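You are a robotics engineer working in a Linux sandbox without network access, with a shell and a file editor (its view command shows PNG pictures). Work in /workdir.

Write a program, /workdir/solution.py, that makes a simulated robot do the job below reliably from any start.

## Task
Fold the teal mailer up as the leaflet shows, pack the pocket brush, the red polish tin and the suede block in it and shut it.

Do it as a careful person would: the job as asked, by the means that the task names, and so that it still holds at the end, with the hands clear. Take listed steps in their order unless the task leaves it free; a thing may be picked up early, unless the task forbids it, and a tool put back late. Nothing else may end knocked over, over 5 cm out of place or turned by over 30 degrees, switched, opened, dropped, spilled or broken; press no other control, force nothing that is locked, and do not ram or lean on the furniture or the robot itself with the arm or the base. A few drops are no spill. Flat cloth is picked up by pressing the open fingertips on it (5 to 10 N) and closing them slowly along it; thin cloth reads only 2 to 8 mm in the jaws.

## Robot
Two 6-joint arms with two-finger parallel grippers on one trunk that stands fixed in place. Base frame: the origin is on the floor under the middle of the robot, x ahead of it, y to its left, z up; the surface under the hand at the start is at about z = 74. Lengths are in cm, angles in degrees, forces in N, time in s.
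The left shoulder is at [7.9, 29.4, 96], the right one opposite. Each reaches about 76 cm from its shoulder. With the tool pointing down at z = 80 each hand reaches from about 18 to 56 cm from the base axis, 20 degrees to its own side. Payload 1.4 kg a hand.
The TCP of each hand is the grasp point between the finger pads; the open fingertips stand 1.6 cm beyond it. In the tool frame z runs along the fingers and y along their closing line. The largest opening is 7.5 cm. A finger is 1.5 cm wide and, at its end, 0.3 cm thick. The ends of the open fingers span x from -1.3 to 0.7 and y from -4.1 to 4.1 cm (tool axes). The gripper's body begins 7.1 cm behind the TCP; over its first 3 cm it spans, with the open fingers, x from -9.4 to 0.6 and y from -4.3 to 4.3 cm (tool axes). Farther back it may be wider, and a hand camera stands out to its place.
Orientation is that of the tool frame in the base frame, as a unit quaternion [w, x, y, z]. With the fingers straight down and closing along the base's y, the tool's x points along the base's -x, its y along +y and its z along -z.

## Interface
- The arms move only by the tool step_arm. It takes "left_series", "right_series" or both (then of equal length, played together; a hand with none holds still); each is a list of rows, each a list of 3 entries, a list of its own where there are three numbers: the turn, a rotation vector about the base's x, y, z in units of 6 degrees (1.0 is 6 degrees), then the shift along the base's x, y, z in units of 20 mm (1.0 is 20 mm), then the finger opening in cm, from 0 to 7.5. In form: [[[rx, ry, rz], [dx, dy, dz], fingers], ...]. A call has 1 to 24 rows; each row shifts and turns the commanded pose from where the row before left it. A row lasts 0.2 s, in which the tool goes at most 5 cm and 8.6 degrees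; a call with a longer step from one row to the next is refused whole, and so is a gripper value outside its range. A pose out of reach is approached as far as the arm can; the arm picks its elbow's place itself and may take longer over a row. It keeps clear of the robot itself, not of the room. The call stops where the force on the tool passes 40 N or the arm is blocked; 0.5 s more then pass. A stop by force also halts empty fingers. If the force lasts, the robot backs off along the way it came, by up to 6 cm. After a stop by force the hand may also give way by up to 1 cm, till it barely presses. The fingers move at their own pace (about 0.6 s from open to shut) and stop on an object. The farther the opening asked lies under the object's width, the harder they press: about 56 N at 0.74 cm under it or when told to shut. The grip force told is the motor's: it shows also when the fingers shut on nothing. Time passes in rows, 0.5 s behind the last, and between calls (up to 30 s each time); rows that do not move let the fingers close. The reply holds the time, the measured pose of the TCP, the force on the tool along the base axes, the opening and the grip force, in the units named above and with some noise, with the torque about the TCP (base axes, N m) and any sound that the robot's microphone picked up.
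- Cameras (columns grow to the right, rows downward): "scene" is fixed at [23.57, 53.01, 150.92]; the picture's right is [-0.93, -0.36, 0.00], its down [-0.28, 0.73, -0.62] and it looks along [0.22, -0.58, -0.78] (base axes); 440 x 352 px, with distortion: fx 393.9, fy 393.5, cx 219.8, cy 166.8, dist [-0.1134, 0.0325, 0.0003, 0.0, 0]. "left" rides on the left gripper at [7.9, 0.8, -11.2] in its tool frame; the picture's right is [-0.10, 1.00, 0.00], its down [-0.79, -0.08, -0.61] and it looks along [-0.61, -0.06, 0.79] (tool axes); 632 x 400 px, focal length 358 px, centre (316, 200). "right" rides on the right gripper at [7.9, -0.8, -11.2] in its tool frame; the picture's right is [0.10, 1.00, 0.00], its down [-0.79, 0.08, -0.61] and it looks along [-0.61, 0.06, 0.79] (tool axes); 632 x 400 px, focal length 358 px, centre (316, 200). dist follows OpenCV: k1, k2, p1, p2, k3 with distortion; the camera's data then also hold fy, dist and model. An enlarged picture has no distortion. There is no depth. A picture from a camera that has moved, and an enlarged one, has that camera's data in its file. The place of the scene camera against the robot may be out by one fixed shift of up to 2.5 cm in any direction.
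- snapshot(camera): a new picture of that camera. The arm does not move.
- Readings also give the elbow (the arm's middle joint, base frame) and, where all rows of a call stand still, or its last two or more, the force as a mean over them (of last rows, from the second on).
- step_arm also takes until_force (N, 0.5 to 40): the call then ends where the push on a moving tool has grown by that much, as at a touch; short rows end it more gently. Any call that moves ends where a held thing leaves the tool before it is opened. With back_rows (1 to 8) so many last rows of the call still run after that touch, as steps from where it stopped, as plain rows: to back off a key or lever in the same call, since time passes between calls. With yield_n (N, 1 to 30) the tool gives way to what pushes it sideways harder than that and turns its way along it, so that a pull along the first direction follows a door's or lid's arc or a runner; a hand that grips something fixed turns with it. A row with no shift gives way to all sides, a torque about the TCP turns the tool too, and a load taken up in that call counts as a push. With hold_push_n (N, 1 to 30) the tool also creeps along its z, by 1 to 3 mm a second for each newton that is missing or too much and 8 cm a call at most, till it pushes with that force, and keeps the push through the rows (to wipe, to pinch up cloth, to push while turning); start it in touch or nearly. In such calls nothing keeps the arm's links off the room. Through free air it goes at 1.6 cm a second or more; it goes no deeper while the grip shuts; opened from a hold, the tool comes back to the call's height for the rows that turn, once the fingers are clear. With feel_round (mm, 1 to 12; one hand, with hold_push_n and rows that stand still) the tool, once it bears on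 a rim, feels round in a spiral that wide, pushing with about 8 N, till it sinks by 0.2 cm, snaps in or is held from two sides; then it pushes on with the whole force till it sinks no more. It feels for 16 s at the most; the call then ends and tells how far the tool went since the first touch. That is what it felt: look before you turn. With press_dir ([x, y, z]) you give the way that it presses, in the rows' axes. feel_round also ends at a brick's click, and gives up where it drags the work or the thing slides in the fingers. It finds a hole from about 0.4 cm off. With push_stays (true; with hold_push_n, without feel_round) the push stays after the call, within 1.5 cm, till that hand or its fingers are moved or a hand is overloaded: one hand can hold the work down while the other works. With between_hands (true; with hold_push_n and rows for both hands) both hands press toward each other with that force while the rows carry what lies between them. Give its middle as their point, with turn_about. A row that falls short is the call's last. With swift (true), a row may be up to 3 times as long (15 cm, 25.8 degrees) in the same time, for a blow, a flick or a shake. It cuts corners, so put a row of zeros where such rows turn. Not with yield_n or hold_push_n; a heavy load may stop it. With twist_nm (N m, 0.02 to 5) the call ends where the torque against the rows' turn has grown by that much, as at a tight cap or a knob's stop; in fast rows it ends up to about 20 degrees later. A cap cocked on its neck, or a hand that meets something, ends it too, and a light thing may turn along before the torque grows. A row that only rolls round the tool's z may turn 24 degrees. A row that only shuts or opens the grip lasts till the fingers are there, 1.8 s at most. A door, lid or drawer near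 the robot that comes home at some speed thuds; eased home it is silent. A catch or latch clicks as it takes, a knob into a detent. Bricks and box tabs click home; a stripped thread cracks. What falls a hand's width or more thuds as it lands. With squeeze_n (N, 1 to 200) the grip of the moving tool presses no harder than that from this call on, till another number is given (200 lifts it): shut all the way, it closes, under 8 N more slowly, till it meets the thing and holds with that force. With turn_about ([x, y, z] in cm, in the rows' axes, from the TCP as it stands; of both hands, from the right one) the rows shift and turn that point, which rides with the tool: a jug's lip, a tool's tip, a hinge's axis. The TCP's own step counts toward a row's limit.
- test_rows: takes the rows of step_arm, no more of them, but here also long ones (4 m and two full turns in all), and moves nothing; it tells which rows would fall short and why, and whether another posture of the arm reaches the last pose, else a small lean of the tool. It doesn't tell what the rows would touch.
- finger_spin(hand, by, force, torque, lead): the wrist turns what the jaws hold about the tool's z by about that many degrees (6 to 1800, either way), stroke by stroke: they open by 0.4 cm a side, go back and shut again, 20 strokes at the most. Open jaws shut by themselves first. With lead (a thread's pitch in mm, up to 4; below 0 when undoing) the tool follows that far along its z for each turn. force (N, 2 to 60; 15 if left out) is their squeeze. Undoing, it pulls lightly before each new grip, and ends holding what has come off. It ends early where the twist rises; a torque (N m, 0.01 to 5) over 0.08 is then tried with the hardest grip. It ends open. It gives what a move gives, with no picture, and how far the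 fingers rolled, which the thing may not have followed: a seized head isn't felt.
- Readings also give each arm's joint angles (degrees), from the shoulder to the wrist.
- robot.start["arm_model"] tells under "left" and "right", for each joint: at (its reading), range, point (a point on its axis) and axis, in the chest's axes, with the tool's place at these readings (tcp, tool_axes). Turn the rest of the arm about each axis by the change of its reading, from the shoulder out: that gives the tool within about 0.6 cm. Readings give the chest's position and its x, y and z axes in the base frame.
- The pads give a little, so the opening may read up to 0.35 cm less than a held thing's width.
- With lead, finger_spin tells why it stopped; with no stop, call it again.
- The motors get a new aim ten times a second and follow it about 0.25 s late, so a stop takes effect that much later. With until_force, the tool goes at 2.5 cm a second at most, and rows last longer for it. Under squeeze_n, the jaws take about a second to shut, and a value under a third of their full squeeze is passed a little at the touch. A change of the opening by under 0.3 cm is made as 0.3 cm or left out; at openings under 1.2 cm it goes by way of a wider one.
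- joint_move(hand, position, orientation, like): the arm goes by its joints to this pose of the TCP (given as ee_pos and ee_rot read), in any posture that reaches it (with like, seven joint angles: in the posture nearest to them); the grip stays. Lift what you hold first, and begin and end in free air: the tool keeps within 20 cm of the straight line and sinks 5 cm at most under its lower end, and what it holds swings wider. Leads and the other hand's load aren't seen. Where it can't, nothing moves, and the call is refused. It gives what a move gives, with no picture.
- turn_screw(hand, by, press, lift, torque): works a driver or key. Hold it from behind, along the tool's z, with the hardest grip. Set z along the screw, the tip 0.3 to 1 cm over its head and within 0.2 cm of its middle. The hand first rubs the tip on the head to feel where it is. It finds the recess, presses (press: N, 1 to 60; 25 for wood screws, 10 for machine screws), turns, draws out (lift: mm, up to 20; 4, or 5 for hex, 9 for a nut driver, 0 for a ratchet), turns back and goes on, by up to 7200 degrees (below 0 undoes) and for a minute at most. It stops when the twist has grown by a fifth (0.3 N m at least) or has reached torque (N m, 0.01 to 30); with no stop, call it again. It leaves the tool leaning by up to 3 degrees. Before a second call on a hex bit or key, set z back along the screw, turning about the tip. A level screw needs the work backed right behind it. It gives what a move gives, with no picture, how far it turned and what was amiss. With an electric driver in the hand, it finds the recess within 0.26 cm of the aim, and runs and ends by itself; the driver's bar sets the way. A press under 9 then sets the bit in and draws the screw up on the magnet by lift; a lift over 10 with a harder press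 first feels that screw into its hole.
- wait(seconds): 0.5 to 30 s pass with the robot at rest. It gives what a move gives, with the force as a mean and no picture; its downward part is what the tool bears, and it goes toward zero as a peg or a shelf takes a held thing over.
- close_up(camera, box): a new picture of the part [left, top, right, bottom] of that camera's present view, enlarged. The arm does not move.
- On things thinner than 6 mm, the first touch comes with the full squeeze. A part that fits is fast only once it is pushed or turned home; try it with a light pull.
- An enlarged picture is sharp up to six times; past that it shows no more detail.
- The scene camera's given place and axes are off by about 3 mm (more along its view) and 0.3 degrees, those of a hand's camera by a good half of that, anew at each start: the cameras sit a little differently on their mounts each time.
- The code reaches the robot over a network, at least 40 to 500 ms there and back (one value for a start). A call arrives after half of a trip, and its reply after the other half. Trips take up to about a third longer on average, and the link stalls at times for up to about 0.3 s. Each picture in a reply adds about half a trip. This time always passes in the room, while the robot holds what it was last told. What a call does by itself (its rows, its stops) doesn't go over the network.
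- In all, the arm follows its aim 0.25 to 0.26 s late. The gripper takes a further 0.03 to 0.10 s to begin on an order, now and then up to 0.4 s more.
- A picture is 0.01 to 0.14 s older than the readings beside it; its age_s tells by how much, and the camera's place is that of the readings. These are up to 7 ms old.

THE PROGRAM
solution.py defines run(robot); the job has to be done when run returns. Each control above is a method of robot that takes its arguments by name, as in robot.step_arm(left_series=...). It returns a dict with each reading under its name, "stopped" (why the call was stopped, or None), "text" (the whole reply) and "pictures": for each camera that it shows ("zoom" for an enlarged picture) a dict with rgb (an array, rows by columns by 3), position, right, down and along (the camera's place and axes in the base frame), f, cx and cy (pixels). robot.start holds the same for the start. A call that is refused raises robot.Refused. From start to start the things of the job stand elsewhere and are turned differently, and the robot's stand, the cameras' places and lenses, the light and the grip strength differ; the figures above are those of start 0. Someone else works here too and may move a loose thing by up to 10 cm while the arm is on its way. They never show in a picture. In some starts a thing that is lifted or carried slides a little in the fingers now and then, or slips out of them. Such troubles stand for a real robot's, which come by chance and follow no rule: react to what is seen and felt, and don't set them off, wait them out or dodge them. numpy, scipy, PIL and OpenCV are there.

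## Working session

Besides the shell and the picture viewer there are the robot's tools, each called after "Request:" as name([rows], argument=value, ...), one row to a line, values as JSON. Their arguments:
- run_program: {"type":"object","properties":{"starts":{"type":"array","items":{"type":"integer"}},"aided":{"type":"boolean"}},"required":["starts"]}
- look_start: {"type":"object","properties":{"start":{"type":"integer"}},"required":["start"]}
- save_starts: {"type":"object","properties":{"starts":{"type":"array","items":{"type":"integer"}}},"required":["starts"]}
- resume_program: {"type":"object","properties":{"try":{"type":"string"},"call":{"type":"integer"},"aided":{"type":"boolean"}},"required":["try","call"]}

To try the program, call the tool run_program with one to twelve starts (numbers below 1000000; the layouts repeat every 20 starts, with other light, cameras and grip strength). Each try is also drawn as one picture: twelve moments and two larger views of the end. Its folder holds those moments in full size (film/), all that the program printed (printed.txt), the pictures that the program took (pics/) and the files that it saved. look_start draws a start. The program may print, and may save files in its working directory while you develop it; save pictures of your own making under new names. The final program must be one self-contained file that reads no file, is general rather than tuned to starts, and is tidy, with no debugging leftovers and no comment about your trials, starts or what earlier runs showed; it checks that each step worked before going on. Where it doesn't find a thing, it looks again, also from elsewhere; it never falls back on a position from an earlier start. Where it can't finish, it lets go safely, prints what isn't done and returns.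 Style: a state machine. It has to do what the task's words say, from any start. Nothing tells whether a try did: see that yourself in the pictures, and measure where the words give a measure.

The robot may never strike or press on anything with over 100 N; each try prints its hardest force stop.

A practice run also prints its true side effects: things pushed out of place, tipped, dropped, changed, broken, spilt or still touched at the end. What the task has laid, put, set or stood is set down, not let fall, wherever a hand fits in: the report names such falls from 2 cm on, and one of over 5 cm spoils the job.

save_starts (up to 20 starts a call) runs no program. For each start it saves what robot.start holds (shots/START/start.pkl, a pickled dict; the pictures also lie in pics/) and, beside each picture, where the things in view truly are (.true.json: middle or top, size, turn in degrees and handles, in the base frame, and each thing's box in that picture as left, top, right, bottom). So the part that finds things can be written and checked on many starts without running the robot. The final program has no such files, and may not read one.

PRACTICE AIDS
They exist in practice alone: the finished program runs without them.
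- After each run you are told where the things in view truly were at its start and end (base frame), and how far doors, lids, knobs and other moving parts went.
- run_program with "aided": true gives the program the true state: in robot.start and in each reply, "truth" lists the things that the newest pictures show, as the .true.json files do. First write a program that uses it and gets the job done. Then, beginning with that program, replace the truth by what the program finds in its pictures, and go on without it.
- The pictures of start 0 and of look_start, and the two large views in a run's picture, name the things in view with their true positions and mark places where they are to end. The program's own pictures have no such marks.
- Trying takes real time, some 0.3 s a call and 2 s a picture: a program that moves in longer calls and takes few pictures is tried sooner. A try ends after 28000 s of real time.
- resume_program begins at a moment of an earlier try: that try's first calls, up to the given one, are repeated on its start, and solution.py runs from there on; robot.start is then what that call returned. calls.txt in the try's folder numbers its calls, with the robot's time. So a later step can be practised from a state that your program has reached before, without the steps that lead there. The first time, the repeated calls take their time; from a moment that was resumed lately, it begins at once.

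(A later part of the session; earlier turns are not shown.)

```bash
cd /workdir; cat dev/sk3.py | cut -c1-260; ls runs | tail -15; cat dev/old/x_harness.py | cut -c1-220
```

```text
def morph(x,Ts):
    def f(t):
        i=int(np.clip(np.searchsorted(x,t)-1,0,len(x)-2)); return turn(turn_between(Ts[i],Ts[i+1])*np.interp(t,x[i:i+2],[0,1]))@Ts[i]
    return f
def back_wall(A,s,mid=139,top=165):
    L,R=A.H[s],A.H[-s]; T=spat(X,55,s*Y); Th=spat(-X,60,s*Y)
    park(A,L); A.fly(R,(V(-3.8,0,4)-6*Th[:,2],Th,0)); A.go(R,((-3.3,0,4),),((-3.8,0,.7),),pace=1); A.go(R,((-3.8,0,.45),None,None,-10*Z)); A.show('hold',R)
    A.touch=('lid','back','tuck','left wing','right wing'); A.find()
    A.fly(L,((26,0,3),T,0)); A.go(L,((21.5,0,2),))
    r=ramp([0,50,75,115],[17,17,12,4.5]); H=(4.85,0,.1)
    sweep(A,L,H,X,Z,[10,30,50,75,95,115,mid],r,T,ramp([15,40],[0,11]),adapt=.3,lim=(.8,2))
    A.go(L,(None,None,None,V(-1.5,0,-3.)))
    A.go(R,(None,None,None,0*Z),((-4.8,0,1.2),),(V(-4.8,0,1.2)-12*Th[:,2],)); A.show('holder out',L)
    for t0,t1 in ((mid,150),(150,158),(158,top)):
        A.go(L,*arc(H,X,Z,4.5,t0,t1,T,ramp([135,142,150,160],[12,18,50,90]),ramp([135,148,160],[1.2,3.5,4]),thick=.25,step=4),pace=1.5); A.show(t1,L)
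    A.go(L,*arc(H,X,Z,4.4,top,150,T,0,step=20),*arc(H,X,Z,4.2,150,70,T,0,step=20),((10,0,5),),pace=2); A.show('free'); A.touch=(); A.folds.update({'back':95,'left back ear':-42,'right back ear':-42})
def on_front(w,r,b): return V(-4.85-r*cos(w),b,.08+r*sin(w))
def carry_to(A,h,p,T,goal,head,F=0*Z):
    tw=wrapped(head-bearing(A.M[:,0])); d=np.r_[goal,74]-A.o
    A.body.play({h:h.line([(A.o+d*k+turn(tw*k*Z)@A.M@p,turn(tw*k*Z)@A.M@T,None,F) for k in np.linspace(0,1,7)[1:]],2,7.5)}); A.show('swung',h)
    if DRY[0]: A.o=np.r_[goal,74.]; A.M=turn(head*Z)
    A.find(); A.show('at %s %.0f'%(A.o[:2],bearing(A.M[:,0])))
def raise_front(A,s):
    h=A.H[-s]; T=lambda w: spat(-X,90-w,s*Y); b=-3*s; n=V(sin(29),0,cos(29)); g=2.5; h.finger=0; A.touch=('front','left front ear','right front ear')
    low_=lambda a,z: V(a,b,z)+g/2*n
    A.fly(h,(low_(-11.5,2)-4*T(29)[:,2],T(29),g)); A.go(h,(low_(-11.5,1.2),),(low_(-11.3,0.05),),pace=1); A.go(h,(low_(-8.9,.05),),pace=.6); A.show('under',h)
    A.go(h,(on_front(20,3.8,b)+.5*n,None,1.2),(on_front(29,3.7,b),None,0),(None,),(None,),(None,),squeeze_n=40); A.show('pinched',h)
    for w0,w1 in ((29,60),(60,103)):
        A.go(h,*[(on_front(w,3.7,b),T(w),None,-3*Z) for w in np.linspace(w0,w1,6)[1:]]); A.show(w1,h)
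    A.go(h,(on_front(90,3.7,b),T(90),None,0*Z)); A.find()
    carry_to(A,h,on_front(90,3.7,b),T(90),[43,0],15*s)
    A.go(h,(on_front(70,3.7,b),T(70)),(on_front(60,3.7,b),T(60),3),(None,),(None,),(on_front(60,10,b),),squeeze_n=200); A.show('let go'); A.touch=(); A.folds['front']=52
def grip_pose(h,w=90): return on_front(w,1.1,5.6*h.side),turn((w-90)*Y)@lean(0,20*h.side,h.side*Y)
def tilt_front(A,h,w0,w1,F=12): A.go(h,*[(*grip_pose(h,w),None,-F*Z) for w in np.linspace(w0,w1,5)[1:]],(None,)); A.folds['front']=w1; A.show('front %d'%w1,h)
def grip(A,h,w=90):
    p,T=grip_pose(h,w); h.finger=0; A.touch=('front','left front ear','right front ear')
    A.fly(h,(p-8*T[:,2],T,4)); A.go(h,(p+.3*Z,))
    A.go(h,(p,None,2),(p,None,0),(None,),(None,),(None,),squeeze_n=25); A.show('pinched',h)
def ungrip(A,h,w=90):
    p,T=grip_pose(h,w); A.go(h,(None,None,None,0*Z),(None,None,2),(p+.3*Z,None,3),(None,),(p-8*T[:,2],),squeeze_n=200); A.show('ungripped'); A.touch=()
def TT(s,al,la,ro): return turn(-al*Y)@lean(0,la*s,-X)@turn(s*ro*Z)
def blade(s,br,ln=45): o=V(cos(br),s*sin(br),0); return spat(o,ln,o)
def ear_stroke(A,s,wall,T,angles,M):
    h=A.H[s]; e=1 if wall=='back' else -1; inward=-e*X; H=V(4.85*e,7.84*s,1.6); t0,top=angles[0],angles[-1]
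    at=lambda t,r: H+r*(s*Y*cos(t)+inward*sin(t))+.4*(s*Y*cos(t-90)+inward*sin(t-90)); A.touch=(wall,part(s,wall+' ear'))
    A.fly(h,(at(t0,3.3)+5*s*Y+3*Z,T(t0),0)); A.go(h,(at(t0,3.3),)); A.show('behind',h)
    sweep(A,h,H,s*Y,inward,angles,3.3,T,M,thick=.4,step=12,adapt=.3)
    t1=top*.5-15; A.go(h,*arc(H,s*Y,inward,3.3,top,t1,T,0,step=20),(at(t1,3.3)+3*s*Y+2*Z,),pace=2); A.show('free'); A.touch=(); A.folds[part(s,wall+' ear')]=top*.5
def ear(A,s,wall,top=155):
    if wall=='front': ear_stroke(A,s,wall,morph([-55,0,90,168],[blade(s,b) for b in (100,100,85,80)]),[-30,45,90,top],ramp([-10,10,40],[0,4,3.5]))
    else:
        ear_stroke(A,s,wall,lambda t:TT(s,0,55,0),[-80,0,50,105],ramp([-50,-20,40],[0,4,3.5]))
        ear_stroke(A,s,wall,lambda t:TT(s,30,47,90),[20,90,top],ramp([45,75],[0,3.5]))
def wall_pose(h): return V(-.6,7.84*h.side,2.6),lean(-28,0,-X)
def grip_wall(A,h):
    p,T=wall_pose(h); h.finger=0; A.touch=[n for n in PANELS if SIDE_NAME[h.side] in n and 'wing' not in n]
    A.fly(h,(p-6*T[:,2],T,3.5)); A.go(h,(p,),(p,None,0),(None,),(None,),(None,),squeeze_n=20); A.show('wall pinched',h); A.touch=()
def ungrip_wall(A,h):
    p,T=wall_pose(h); A.go(h,(None,None,None,0*Z),(None,None,2.5),(None,),(None,),(p-7*T[:,2],),squeeze_n=200); A.show('ungripped')
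def press(A,h,F=12): A.go(h,(None,None,None,-F*Z),(None,)); A.show('pressed',h)
def roll(A,s,first=True):
    h=A.H[s]; o=A.H[-s]; T=spat(s*Y,55,-X); P=lambda b,z,a=0: V(a,b*s,z)
    A.touch=[n for n in PANELS if 'wing' not in n and n!='lid']
    A.fly(h,(P(21,2,-1.5)-5*T[:,2],T,0)); A.go(h,(P(20.5,1.5,-1.5),),(P(20.2,.3,-1.5),),pace=1.5)
    p,G=grip_pose(o) if first else wall_pose(o); A.go(o,(None,None,None,0*Z),(p+(1.0 if first else .6)*Z,turn((3 if first else 4)*s*X)@G),(None,),pace=.3); A.show('box lifted',o)
    A.go(h,(P(17.9,.3,-1.5),),(P(17.6,1.7,-1),),pace=1); A.show('under',h)
    A.go(o,(p,G),(None,None,None,-12*Z),pace=.3); A.show('box down',o)
    if first: tilt_front(A,o,90,78)
    A.go(h,(P(16.8,2.6),None,None,P(-1.5,1.5)),(P(15.6,2.3),None,None,P(-2.5,1.)),(P(14.9,2.2),None,None,P(-2.5,1.5)),pace=.7); A.show('wedged',h)
    sweep(A,h,P(8.08,.1),s*Y,Z,[17,40,70,90],7.1,T,ramp([20,40,70,100],[14,10,10,10]),thick=0,adapt=.4)
    if first: tilt_front(A,o,78,91)
    J=lean(-28,0,-X); k=np.sign(J[:,1]@P(-1,0)); h.finger=0
    tip=lambda b,z,g,T=J,F=P(0,0): (P(b,z,-.3)-k*g/2*T[:,1],T,g,F)
    A.go(h,tip(9.5,7.6,0,lean(-15,35*s,-X)),tip(10.8,8.5,0),tip(10.8,8.5,7.5),pace=1); A.show('jaws',h); h.finger=k*3.75
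    for pts in (((8,8.8,P(-2,0)),(5.8,8.2,P(-2,-1))),((4.3,6.2,P(-1,-2)),),((4.5,4,P(0,-2.3)),),((5.1,2.4,P(1,-2)),)):
        A.go(h,*[tip(b,z,7.5,F=F) for b,z,F in pts],pace=1); A.show(str(pts[-1][:2]),h)
    h.finger=0
    A.go(h,(P(8.2,2,-.3),J,5,P(0,-1)),(None,),(P(7.2,1.6,-.3),J,2.6,P(0,0)),(None,),(None,),squeeze_n=10); A.show('gap',h)
    A.folds.update({part(s,n):90 for n in ('outer','top','inner','front ear','back ear')})
def lock(A,s):
    h=A.H[s]; P=lambda b,z,a=-.3: V(a,b*s,z)
    A.go(h,(P(7.6,2.2),None,1.2),(None,),(P(7.85,2.2),None,0),(None,),(None,),(None,),squeeze_n=8); A.show('squeezed',h)
    A.go(h,(P(7.85,1.8),None,0,-6*Z),(P(7.85,1.5),None,0,-8*Z),pace=.3,squeeze_n=8); A.show('dragged',h)
    for S in (14,22,35,56):
        A.go(h,(None,None,0),(None,),(None,),squeeze_n=S); A.show('S%d'%S,h)
    A.go(h,(None,None,0,0*Z),(None,None,2.5),(None,),(None,),squeeze_n=200); A.show('open',h)
    A.go(h,(P(7.85,2.2)-9*(A.M.T@h.goal[1])[:,2],)); A.show('free'); A.touch=()
def erect_back(A,s,to=96):
    h=A.H[s]; T=TT(s,-6,52,0); A.touch=('back','lid',part(s,'wing'),part(s,'back ear'))
    A.fly(h,(V(7.5,13*s,6),T,0)); A.go(h,((7.2,5.5*s,3.6),))
    A.go(h,((4.85+.7+3.6*cos(to),5.5*s,3.6),None,None,-1.5*X),(None,),pace=.6); A.show('erect',h)
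    A.go(h,((7.2,5.5*s,3.6),None,None,0*Z),((7.5,15*s,7),)); A.show('free'); A.touch=()
061_start9
062_start9
063_start9
064_start9
065_start0
065_start1
065_start2
065_start3
065_start4
065_start5
065_start6
065_start7
065_start8
065_start9
066_start4
import time, pickle, itertools
np.set_printoptions(precision=1,suppress=True,linewidth=170)
LOG=open('log.txt','w')
def log(*a): print(*a,file=LOG); LOG.flush()
def short(n): return ''.join(w[0] for w in n[12:].split()).upper()
CAL={0:{1:[0.44,0.11,0.39,-0.84,2.27,2.14,-0.24,-0.14,0.09,0.24,-0.41,-0.11,0.24,-0.05,-0.11,0.1,0.04,-0.01],-1:[0.01,0.16,1.02,1.3,-0.03,-0.48,0.96,-0.12,-0.09,-0.22,-0.69,0.,-0.5,-0.04,0.31,-0.07,-0.18,-0.11]},
9:{1:[1.14,0.38,-0.19,-3.57,3.73,-2.97,-1.53,-0.22,0.27,0.23,-0.63,-0.29,0.02,-0.06,0.25,0.09,-0.05,0.04],-1:[-0.03,0.14,0.2,3.68,0.87,3.11,1.42,-0.06,-0.3,0.07,-0.4,-0.01,-0.23,-0.11,0.32,-0.04,-0.22,-0.05]},
14:{1:[-0.02,-0.35,0.53,-1.19,0.27,1.32,-0.39,0.01,0.01,0.16,-0.1,0.01,0.13,0.01,-0.03,0.16,-0.11,-0.01],-1:[0.11,-0.3,0.56,2.39,0.18,0.77,1.15,-0.05,-0.15,-0.26,-0.04,0.03,-0.16,-0.1,0.21,0.09,-0.13,0.03]}}
class Spy:
    def __init__(s,robot):
        s.robot=robot; s.start=robot.start; s.Refused=robot.Refused; s.T={}; s.n=0; s.upd(robot.start)
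    def upd(s,r):
        for t in r.get('truth',[]): s.T[t['name']]=t
        s.now={t['name'] for t in r.get('truth',[])}; s.r=r
        odd=[k for k in r if not k.startswith(('left_','right_','chest','time','truth','text','pictures','stopped','left joints','right joints','arm_model'))]
        odd=[k for k in odd if 'so far' not in k]
        if odd and 'pictures' in r and not r['pictures']: log('NOTE',s.n,{k:r[k] for k in odd})
        if r.get('stopped'): log('STOP',s.n,r['stopped'])
    def __getattr__(s,k):
        def f(**kw):
            r=getattr(s.robot,k)(**kw); s.n+=1; s.upd(r); return r
        return f
def proj(c,P):
    d=np.atleast_2d(P)-c['position']; z=d@c['along']; x=d@c['right']/z; y=d@c['down']/z
    if c.get('dist') is not None:
        r=x*x+y*y; k=1+c['dist'][0]*r+c['dist'][1]*r*r; x,y=x*k,y*k
    return np.c_[c['cx']+c['f']*x,c['cy']+c.get('fy',c['f'])*y]
V=lambda *a: np.array(a,float)
TOLD={}; DRY=[False]; LAB=[None]
class Lab:
    def __init__(s,robot,start=9):
        LAB[0]=s; s.seen={}; s.folds={}; s.touch=(); s.worst={}; s.spy=Spy(robot); s.body=Body(s.spy); s.L,s.R=s.body.hands[1],s.body.hands[-1]; s.H=s.body.hands
        for k,h in s.H.items(): e=np.array(CAL[start][k]); h.errors=np.r_[e[:12],e[15:]]; h.camera_shift=e[12:15]
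        for k,h in s.H.items():
            if RESUMED: t=RESUMED[k]; h.told=(np.array(t[0]),np.array(t[1])); h.play=np.array(t[2]); h.aim=np.array(t[3]); h.opening=t[4]; h.push=np.array(t[5]); h.finger=t[6]
        if DRY[0]: s.o=V(41,-4.5,74); s.M=turn(-22*Z); return
        s.sc=s.spy.snapshot(camera='scene')['pictures']['scene']; s.find()
    def find(s):
        if DRY[0]: return
        m=s.spy.T['teal mailer']; s.o=np.r_[m['centre'][:2],74.]; s.M=turn((m['yaw']+90)*Z)
    def W(s,p,R=None,g=None,F=None): return (None if p is None else s.o+s.M@np.array(p,float),None if R is None else s.M@R,g,None if F is None else s.M@np.array(F,float))
    def go(s,h,*stops,pace=2.,**kw): return s.body.play({h:h.line([s.W(*t) for t in stops],pace)},**kw)
    def truth(s,n): return s.spy.T['teal mailer '+n]['now']
    def fly(s,h,stop): return travel(s,h,*s.W(*stop)[:3])
    def at(s,h): p,R=h.pose; return s.M.T@(p-s.o),s.M.T@R
    def tip(s,h): p,R=s.at(h); return p+h.finger*R[:,1]
    def state(s):
        T=s.spy.T; m=T.get('teal mailer'); o=''
        if m: o='M %s y%.0f t%s '%(s.M.T@(m['centre']-s.o),wrapped(m['yaw']+90-bearing(s.M[:,0])),m['tilt'])
        return o+' '.join('%s=%.0f'%(short(n),t['now']) for n,t in sorted(T.items()) if 'now' in t and n in s.spy.now and abs(t['now']-s.seen.get(n,0))>1.5 and not s.seen.__setitem__(n,t['now']))
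    def show(s,tag,*hs):
        if DRY[0]: log('%-14s'%tag,' '.join('%s %.1f'%e for e in s.worst.items())); s.worst={}; return
        o='%d %s'%(s.spy.n+RES0,tag)
        for h in hs: o+=' |%s e%s F%s g%.1f'%(h.name[0],(h.pose[0]-h.goal[0])@s.M,np.round(h.felt@s.M),h.gap)
        log(o.replace('  ',' ').replace('. ',' '),'|',s.state().replace('  ',' '))
    def zoom(s,p=(0,0,2),w=16):
        if DRY[0]: return
        P=s.o+s.M@p; u=proj(s.sc,P)[0]; w=max(37,w*s.sc['f']/np.linalg.norm(P-s.sc['position']))
        u=np.clip(u,[w,w*.8],[440-w,352-w*.8])
        s.spy.close_up(camera='scene',box=[int(u[0]-w),int(u[1]-w*.8),int(u[0]+w),int(u[1]+w*.8)])
    def snap(s,c): return None if DRY[0] else s.spy.snapshot(camera=c)['pictures'][c]
    def card(s,folds=None,skip=()):
        P=folded(CARD_PANEL,CARD_PLACE,s.folds if folds is None else folds); keep=(P[:,2]>.6)&~np.isin(CARD_PANEL,[list(PANELS).index(n) for n in skip])
        return s.o+P[keep]@s.M.T
_play=Body.play
def play(self,ways,**kw):
    if not DRY[0]:
        r=_play(self,ways,**kw)
        TOLD[LAB[0].spy.n+RES0]={k:[np.asarray(v).tolist() for v in (*h.told,h.play,h.aim,h.opening,h.push,h.finger)] for k,h in self.hands.items()}; pickle.dump(TOLD,open('told.pkl','wb'))
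        if r and 'meet' in r: raise Setback(r)
        return r
    A=LAB[0]; n=max(map(len,ways.values())); card=A.card(skip=A.touch)
    for i in range(n):
        S={h:arm_balls(h,*(ways[h][min(i,len(ways[h])-1)][:2] if h in ways else (h.aim,h.opening))) for h in self.hands.values()}
        c={'hands':room_between(*S.values())}
        for h in ways:
            q,g,F=ways[h][min(i,len(ways[h])-1)]; h.row(q,g,F); h.q=q; h.gap=g
            c.update(stand=room_to_stand(S[h]),table=room_to_table(S[h]),card=room_between(S[h],card),joint=joint_room(q),lead=-np.linalg.norm(h.order(q,F)[0]-h.order(q,0*Z)[0]))
        for k,v in c.items(): A.worst[k]=min(v,A.worst.get(k,99))
Body.play=play
def lean(a,b,cam): return pointing(-V(np.tan(np.radians(a)),np.tan(np.radians(b)),1),V(*cam))
def park(A,*hs):
    for h in hs: travel(A,h,V(32,34*h.side,94),pointing(-Z,-X),None)
def travel(A,h,place,R,g):
    o=A.H[-h.side]; other=arm_balls(o,o.aim,o.opening); card=A.card(); p0,R0=h.goal; best=None
    shifts=[None]+[u*Z+w*h.side*Y for u,w in ((6,0),(0,9),(7,9),(14,0),(14,12))]
    for a,b in sorted(itertools.product(range(len(shifts)),repeat=2),key=sum):
        try: way=h.swing([(p+shifts[i],T,g,None) for p,T,i in ((p0,R0,a),(place,R,b)) if i]+[(place,R,g,None)])
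        except Setback:
            if a==b==0: raise
            continue
        c=[]
        for q,op,_ in way:
            B=arm_balls(h,q,op); c.append(min(room_between(B,other)-1,room_between(B,card),room_to_stand(B),(B[:,2]-B[:,3]).min()-TABLE))
        cost=(np.maximum(0,2.5-np.array(c))**2).sum()+.02*len(way)
        if best is None or cost<best[0]: best=cost,way
        if min(c)>=min(2.5,c[-1]): break
    return A.body.play({h:best[1]})
def search(A,h,spots,keys,states,press=16,against=V(0,0,0),g=0,top=4):
    w=A.H[-h.side]; qs=[w.joints_for(*A.W(p,T)[:2]) for p,T,g_ in keys]
    assert all(q is not None for q in qs),qs
    work=np.vstack([arm_balls(w,q,k[2]) for q,k in zip(qs,keys)]); card=A.o+raised_card(states)@A.M.T; out=[]
    for sp in spots:
      for a,b in itertools.product(range(-45,46,15),repeat=2):
        for ro in range(0,360,30):
            T=lean(a,b,(cos(ro),sin(ro),0)); q=h.joints_for(*A.W(sp,T)[:2])
            if g and abs(T[2,1])>.03: continue
            if q is None or joint_room(q)<12 or h.joints_for(*A.W(sp-9*T[:,2],T)[:2]) is None: continue
            lead=np.linalg.norm(arm_chain(h.side,q+h.levers(q)@(against-press*Z)/JOINT_STIFFNESS)[3]-arm_chain(h.side,q)[3])
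            if lead>11: continue
            B=arm_balls(h,q,g)
            c=(room_between(B,work)-1.5,room_to_stand(B),room_to_table(B),room_between(B,card)+1)
            out.append((min(min(c),4)+.01*sum(np.minimum(c,6))-.01*np.hypot(a,b),sp,a,b,ro,np.array(c),round(lead,1)))
    for b in sorted(out,key=lambda e:-e[0])[:top]: log('   ',h.name,b[1:])
def low(T,g=0): return abs(T[2,0])*.6+abs(T[2,1])*(g/2+.25)
def hold(A,h,sp,T,press=16,against=V(0,0,0),g=0):
    sp=V(*sp)+(CARD+low(T,g))*Z; h.finger=0
    A.fly(h,(sp-10*T[:,2],T,g)); A.go(h,(sp+.5*Z,)); A.go(h,(sp,None,None,-press*Z),(None,None,None,against-press*Z),pace=.5); A.show('hold',h)
def unhold(A,h,back=10):
    p,R=h.goal; A.body.play({h:h.line([(None,None,None,0*Z),(p+1*Z,None,None,None),(p+Z-back*R[:,2],None,None,None)],2)})
def drag(A,h,goal,head,press=10):
    T=pointing(V(0,0,-1),V(0,h.side,0)); sp=V(0,10.7*h.side,0); h.finger=0
    A.fly(h,(sp+10*Z,T,7.5)); A.go(h,(sp+.4*Z,)); A.go(h,(sp,None,None,[0,0,-press]),pace=.3)
    p,R=h.goal; tw=wrapped(head-bearing(A.M[:,0])); tw+=np.clip(tw,-3.5,3.5); d=np.r_[goal,74]+turn(head*Z)@sp-(A.o+A.M@sp)
    F=-press*Z+.4*press*unit(d)
    A.body.play({h:h.line([(None,None,None,F),(p+d,turn(tw*Z)@R,None,F),(None,None,None,-press*Z)],.8,4)})
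    if DRY[0]: A.o=np.r_[goal,74.]; A.M=turn(head*Z)
    unhold(A,h); A.find(); A.show('dragged to %s %.0f'%(A.o[:2],bearing(A.M[:,0])))
def safely(f):
    def run(robot):
        try: f(robot)
        except Exception:
            import traceback; log(traceback.format_exc()[-700:])
    return run
```

```bash
cd /workdir; tail -n 30 dev/old/x13.py dev/old/x14.py dev/old/x15.py | cut -c1-240; for r in 062 063 064; do echo == $r; cut -c1-150 runs/${r}_start9/log.txt | head -60; done
```

```text
==> dev/old/x13.py <==
def run(robot):
    A=Lab(robot); s=-1; h=A.L
    T=spat(-X,55,s*Y); H=(-4.85,-2.5*s,.1)
    for t0,t1,M in ((138,146,35),(146,152,50),(152,158,65),(158,163,80)):
        A.go(h,*arc(H,-X,Z,4.,t0,t1,T,M,0,thick=.25,step=3),pace=1.5); A.show('%d M%d'%(t1,M),h)
    A.zoom((-3,0,1),10)
    A.go(h,*arc(H,-X,Z,4.3,160,70,T,0,step=20),((-10,-2.5*s,6),),pace=2); A.show('free')

==> dev/old/x14.py <==
def run(robot):
    A=Lab(robot); s=-1; A.folds.update({'front':90,'back':88}); A.folds.update({part(k,n):90 for k in (1,-1) for n in ('outer','top','inner','front ear','back ear')})
    h=A.R; T=lean(-28,0,-X); A.fly(h,(V(0,-7.8,12),T,0)); A.go(h,((0,-7.8,6),))
    for F in (5,10,20,30):
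        A.go(h,((0,-7.8,5.6),None,None,-F*Z),(None,),(None,)); A.show('F%d'%F,h); log([round(A.truth('right '+n),1) for n in ('outer wall','wall top','inner wall')],A.spy.r['text'][-200:] if F==30 else '')
    A.go(h,(None,None,None,0*Z),((0,-7.8,12),)); park(A,h); A.show('end'); A.zoom((0,0,4),11); log(A.spy.T['teal mailer lid']); log(A.spy.T['teal mailer']); log(list(A.spy.T))

==> dev/old/x15.py <==
def run(robot):
    A=Lab(robot); boxed(A); L,R=A.L,A.R; A.folds.update({part(1,'wing'):90,part(-1,'wing'):170,'tuck':66})
    if DRY[0]: A.fly(R,wing_pose(-1,4,180,2.55,0,52,5.4,-1))
    park(A,L); nod(A,-1,5); unwing(A,-1,20); park(A,R); A.find()
    shut(A,L,22 if DRY[0] else A.truth('lid')+A.truth('back wall')-89,66); A.snap('left'); park(A,L); A.zoom((0,0,5),12); A.show('end')
== 062
180 wall pinched |l e[ 0 -0.3 -0.1] F[ 1 -0 -2.] g0.6 | M [-0. -0.7 0.1] y0 t0 BW=89 FW=90 LFE=89 LOW=90 LWT=90 L=4 RIW=82 ROW=90 RWT=97
181 pressed |l e[-0.1 -0.2 -0.2] F[ 1 -0 -12.] g0.6 | M [-0. -0.7 0.1] y0 t0 
183 behind |r e[ 0  0.3 -0.4] F[ 0 -0 -0.] g3.3 | M [-0. -0.7 0.1] y0 t0 
184 45 |r e[ 0.9 -0.2 -0 ] F[-3 2 -1.] g3.3 | M [-0.3 -0.6 0.2] y-3 t1 RLW=16
185 90 |r e[ 1.2 -0.6 0.1] F[-1 5 -1.] g3.3 | M [-0.3 -0.6 0.4] y-3 t2 RLW=93
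186 in |r e[ 0.1 0.2 -0.2] F[ 1 1 -0.] g3.3 | M [-0.2 -0.6 0.3] y-2 t1 RLW=145
187 shut |r e[-0.3 0 -0.4] F[-1 -2 1.] g0.6 | M [-0.1 -0.6 0.1] y-2 t0 L=2 RLW=172
189 ungripped | M [-0.1 -0.5 0.2] y-2 t1 LIW=88
191 behind |l e[ 0.1 -0.1 0.1] F[ 0 -1 -1.] g3.3 | M [-0. -0.5 0.2] y-3 t1 LBE=89
192 45 |l e[-0.1 0 -0.2] F[-1 -2 -0.] g3.3 | M [-0.6 -0.6 0.3] y1 t1 LLW=41
193 90 |l e[-0.1 -0.3 0.1] F[-0 -1 -0.] g3.3 | M [-0.3 -0.6 0.2] y-1 t1 LLW=95
194 in |l e[-0.1 -0.3 0.1] F[ 1 -1 -0.] g3.3 | M [-0.1 -0.5 0.2] y-2 t0 LLW=131
195 shut |l e[-0.1 -0.1 -0.1] F[0 1 1.] g0.5 | M [-0.2 -0.7 0.3] y-1 t1 LLW=172 L=4
196 open |l e[ 0 -0.2 -0.1] F[-1 0 -0.] g6.2 | M [-0. -0.5 0.2] y-3 t1 LLW=88
197 free | M [-0. -0.5 0.2] y-2 t1 
200 behind |l e[-0 -0.3 -0.3] F[ 0 0 -1.] g0.0 | M [-0. -0.5 0.2] y-2 t1 
201 30 k1.00 lag-0.0 |l e[ 0.3 0.1 -0.5] F[-3 -0 -1.] g0.0 | M [ 0.1 -0.4 0.2] y1 t1 L=6 TF=10
202 60 k1.00 lag0.9 |l e[1.3 0.2 0.3] F[-2 -1 -3.] g0.0 | M [-0.1 -0.5 0.1] y2 t0 TF=12
203 90 k1.16 lag1.8 |l e[2 0.1 1.9] F[-0 -4 -8.] g0.0 | M [-0.1 -0.6 0.2] y2 t1 L=8 TF=14
204 120 k1.59 lag1.4 |l e[ 2.8 -0.2 3.4] F[ 1 -3 -9.] g0.0 | M [-0.1 -0.8 1.1] y-1 t12 L=20 TF=16
205 free | M [-0.3 -0.2 0.4] y-2 t2 L=6 TF=4
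207 open |r e[-0  0.2 -0.2] F[ 0 0 -0.] g6.2 | M [0.8 1. 0.1] y-1 t0 RFE=89 RLW=104
208 free | M [0.8 1. 0.1] y-1 t0 
210 end | M [0.8 1. 0.1] y-1 t0 
== 063
199 press |r e[-0.1 -0.2 -0.8] F[-1 -1 -6.] g0.6 | M [0. 0. 0.4] y-1 t3 BW=89 FW=90 LLW=88 LOW=90 LWT=91 L=6 RIW=82 RLW=172 ROW=90 RWT=97
202 behind |l e[-0.1 -0 -0.4] F[ 1 -1 -2.] g0.0 | M [0. 0. 0.4] y-1 t3 LIW=88
203 -2 M4 lag0.0 |l e[ 0 -0 -0.1] F[-1 -1 -1.] g0.0 | M [0. 0. 0.4] y-1 t3 TF=7
204 16 M12 lag-0.2 |l e[-0.1 0 -0.3] F[-2 -1 -3.] g0.0 | M [0. 0. 0.4] y0 t3 L=9 TF=13
205 34 M11 lag0.5 |l e[0.6 0 0 ] F[-3 -0 -3.] g0.0 | M [-0.1 -0.  0.3] y0 t3 TF=15
206 48 M13 lag0.7 |l e[0.9 0 0.2] F[-4 -0 -4.] g0.0 | M [-0.1 -0.  0.3] y0 t3 TF=25
207 59 M15 lag0.2 |l e[ 0.6 0.1 -0.1] F[-3 -0 -4.] g0.0 | M [-0.1 -0.  0.3] y0 t2 TF=51
208 77 M16 lag-1.4 |l e[-0.7 0.6 -1.3] F[-0 -0 -3.] g0.0 | M [0. 0. 0.3] y0 t3 TF=99
209 95 M10 lag-0.8 |l e[-0.1 0.1 -0.9] F[ 1 -1 -3.] g0.0 | M [0. 0. 0.3] y0 t3 TF=110
210 113 M5 lag-0.4 |l e[-0.1 0.1 -0.5] F[ 1 -0 -1.] g0.0 | M [0. 0. 0.4] y0 t3 TF=121
211 120 M5 lag-0.2 |l e[-0  0.1 -0.3] F[ 1 0 -0.] g0.0 | M [0. 0. 0.4] y0 t3 TF=124
212 free | M [0. 0. 0.4] y0 t3 TF=66
213 open |r e[-1.4 -0.9 -3.9] F[-0 -1 0.] g6.2 | M [-0.3 0.6 0.1] y-4 t0 L=7 RLW=104
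214 free | M [-0.3 0.6 0.1] y-4 t0 
215 end | M [-0.3 0.6 0.1] y-4 t0 
== 064
215 nod 12 |r e[-0.6 0.2 -0.7] F[-1 -3 -5.] g0.6 | M [-0.3 -0.2 0.1] y-2 t0 BW=90 FW=90 LLW=88 LWT=91 L=8 RBE=89 RFE=89 RIW=82 RLW=172 ROW=90 RWT=97 T
216 nod 20 |r e[-0.5 0.3 -0.6] F[-2 -2 -5.] g0.6 | M [-0.4 -0.2 0.1] y-3 t0 L=12
217 nod 30 |r e[-0.1 0.3 -0.1] F[-1 -1 -2.] g0.6 | M [-0.5 -0.3 0.1] y-3 t0 L=16
218 nod 45 |r e[0.2 0.2 0.4] F[-1 -1 -3.] g0.6 | M [-0.7 -0.4 0.1] y-3 t0 L=24
219 back |r e[-0.2 0.2 -0.3] F[-2 -3 1.] g0.6 | M [-0.4 -0.2 0.1] y-3 t0 L=10
220 open |r e[-0.1 0.2 -0.1] F[ 0 -0 0.] g6.2 | M [-0.1 0.8 0.1] y-2 t0 RLW=104
221 free | M [-0.1 0.8 0.1] y-2 t0 
224 over |l e[-0.2 -0.2 -0.1] F[-0 -0 1.] g4.5 | M [0. 0. 0.1] y0 t0 LBE=89 LIW=88 LOW=90 TF=69
225 k0.25 L18 phi93 g4.3 |l e[-0.1 -0 -0.1] F[ 0 0 -1.] g4.2 | M [0.2 0.1 0.1] y-1 t0 L=18 TF=101
226 k0.50 L30 phi109 g4.0 |l e[-0 -0.1 0.1] F[ 0 -0 -2.] g4.0 | M [0.2 0.1 0.1] y-1 t0 LFE=89 L=24 TF=115
227 k0.75 L46 phi114 g4.0 |l e[-0.1 -0.1 0.5] F[ 1 -1 -4.] g4.0 | M [0.3 0.1 0.1] y-1 t0 L=40
228 k1.00 L62 phi108 g4.3 |l e[-0.4 -0 -0.1] F[ 0 0 -1.] g4.3 | M [0.3 0.1 0.1] y-1 t0 L=63 TF=106
230 in 66 |l e[-0.3 0.1 -0.3] F[-0 0 -2.] g3.8 | M [0.3 0.1 0.1] y0 t0 L=67
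231 in 73 |l e[-0.3 0.1 -0.4] F[-0 0 -2.] g3.3 | M [0.5 0. 0.1] y-1 t0 L=76 TF=101
232 opened |l e[-0.2 0.3 -0.6] F[-0 -0 0.] g5.0 | M [0.2 0.2 0.1] y0 t0 
233 down 80 |l e[ 0.3 0 -0.6] F[-0 -1 -3.] g5.0 | M [0.2 0.2 0.1] y0 t0 L=84 TF=95
234 down 86 |l e[ 0.3 0.1 -0.5] F[-1 -1 -4.] g5.0 | M [0.1 0.2 0.1] y0 t0 L=89 TF=91
235 down 91 |l e[ 0.3 0.1 -0.2] F[-1 -1 -5.] g5.0 | M [0.1 0.2 0.1] y0 t0 L=91 TF=88
236 pressed |l e[ 0.3 0.2 -0.3] F[ -1 -1 -10.] g5.0 | M [0.1 0.2 0.1] y0 t0 
237 free | M [0.1 0.1 0.1] y0 t0 
240 end | M [0.1 0.1 0.1] y0 t0 
```

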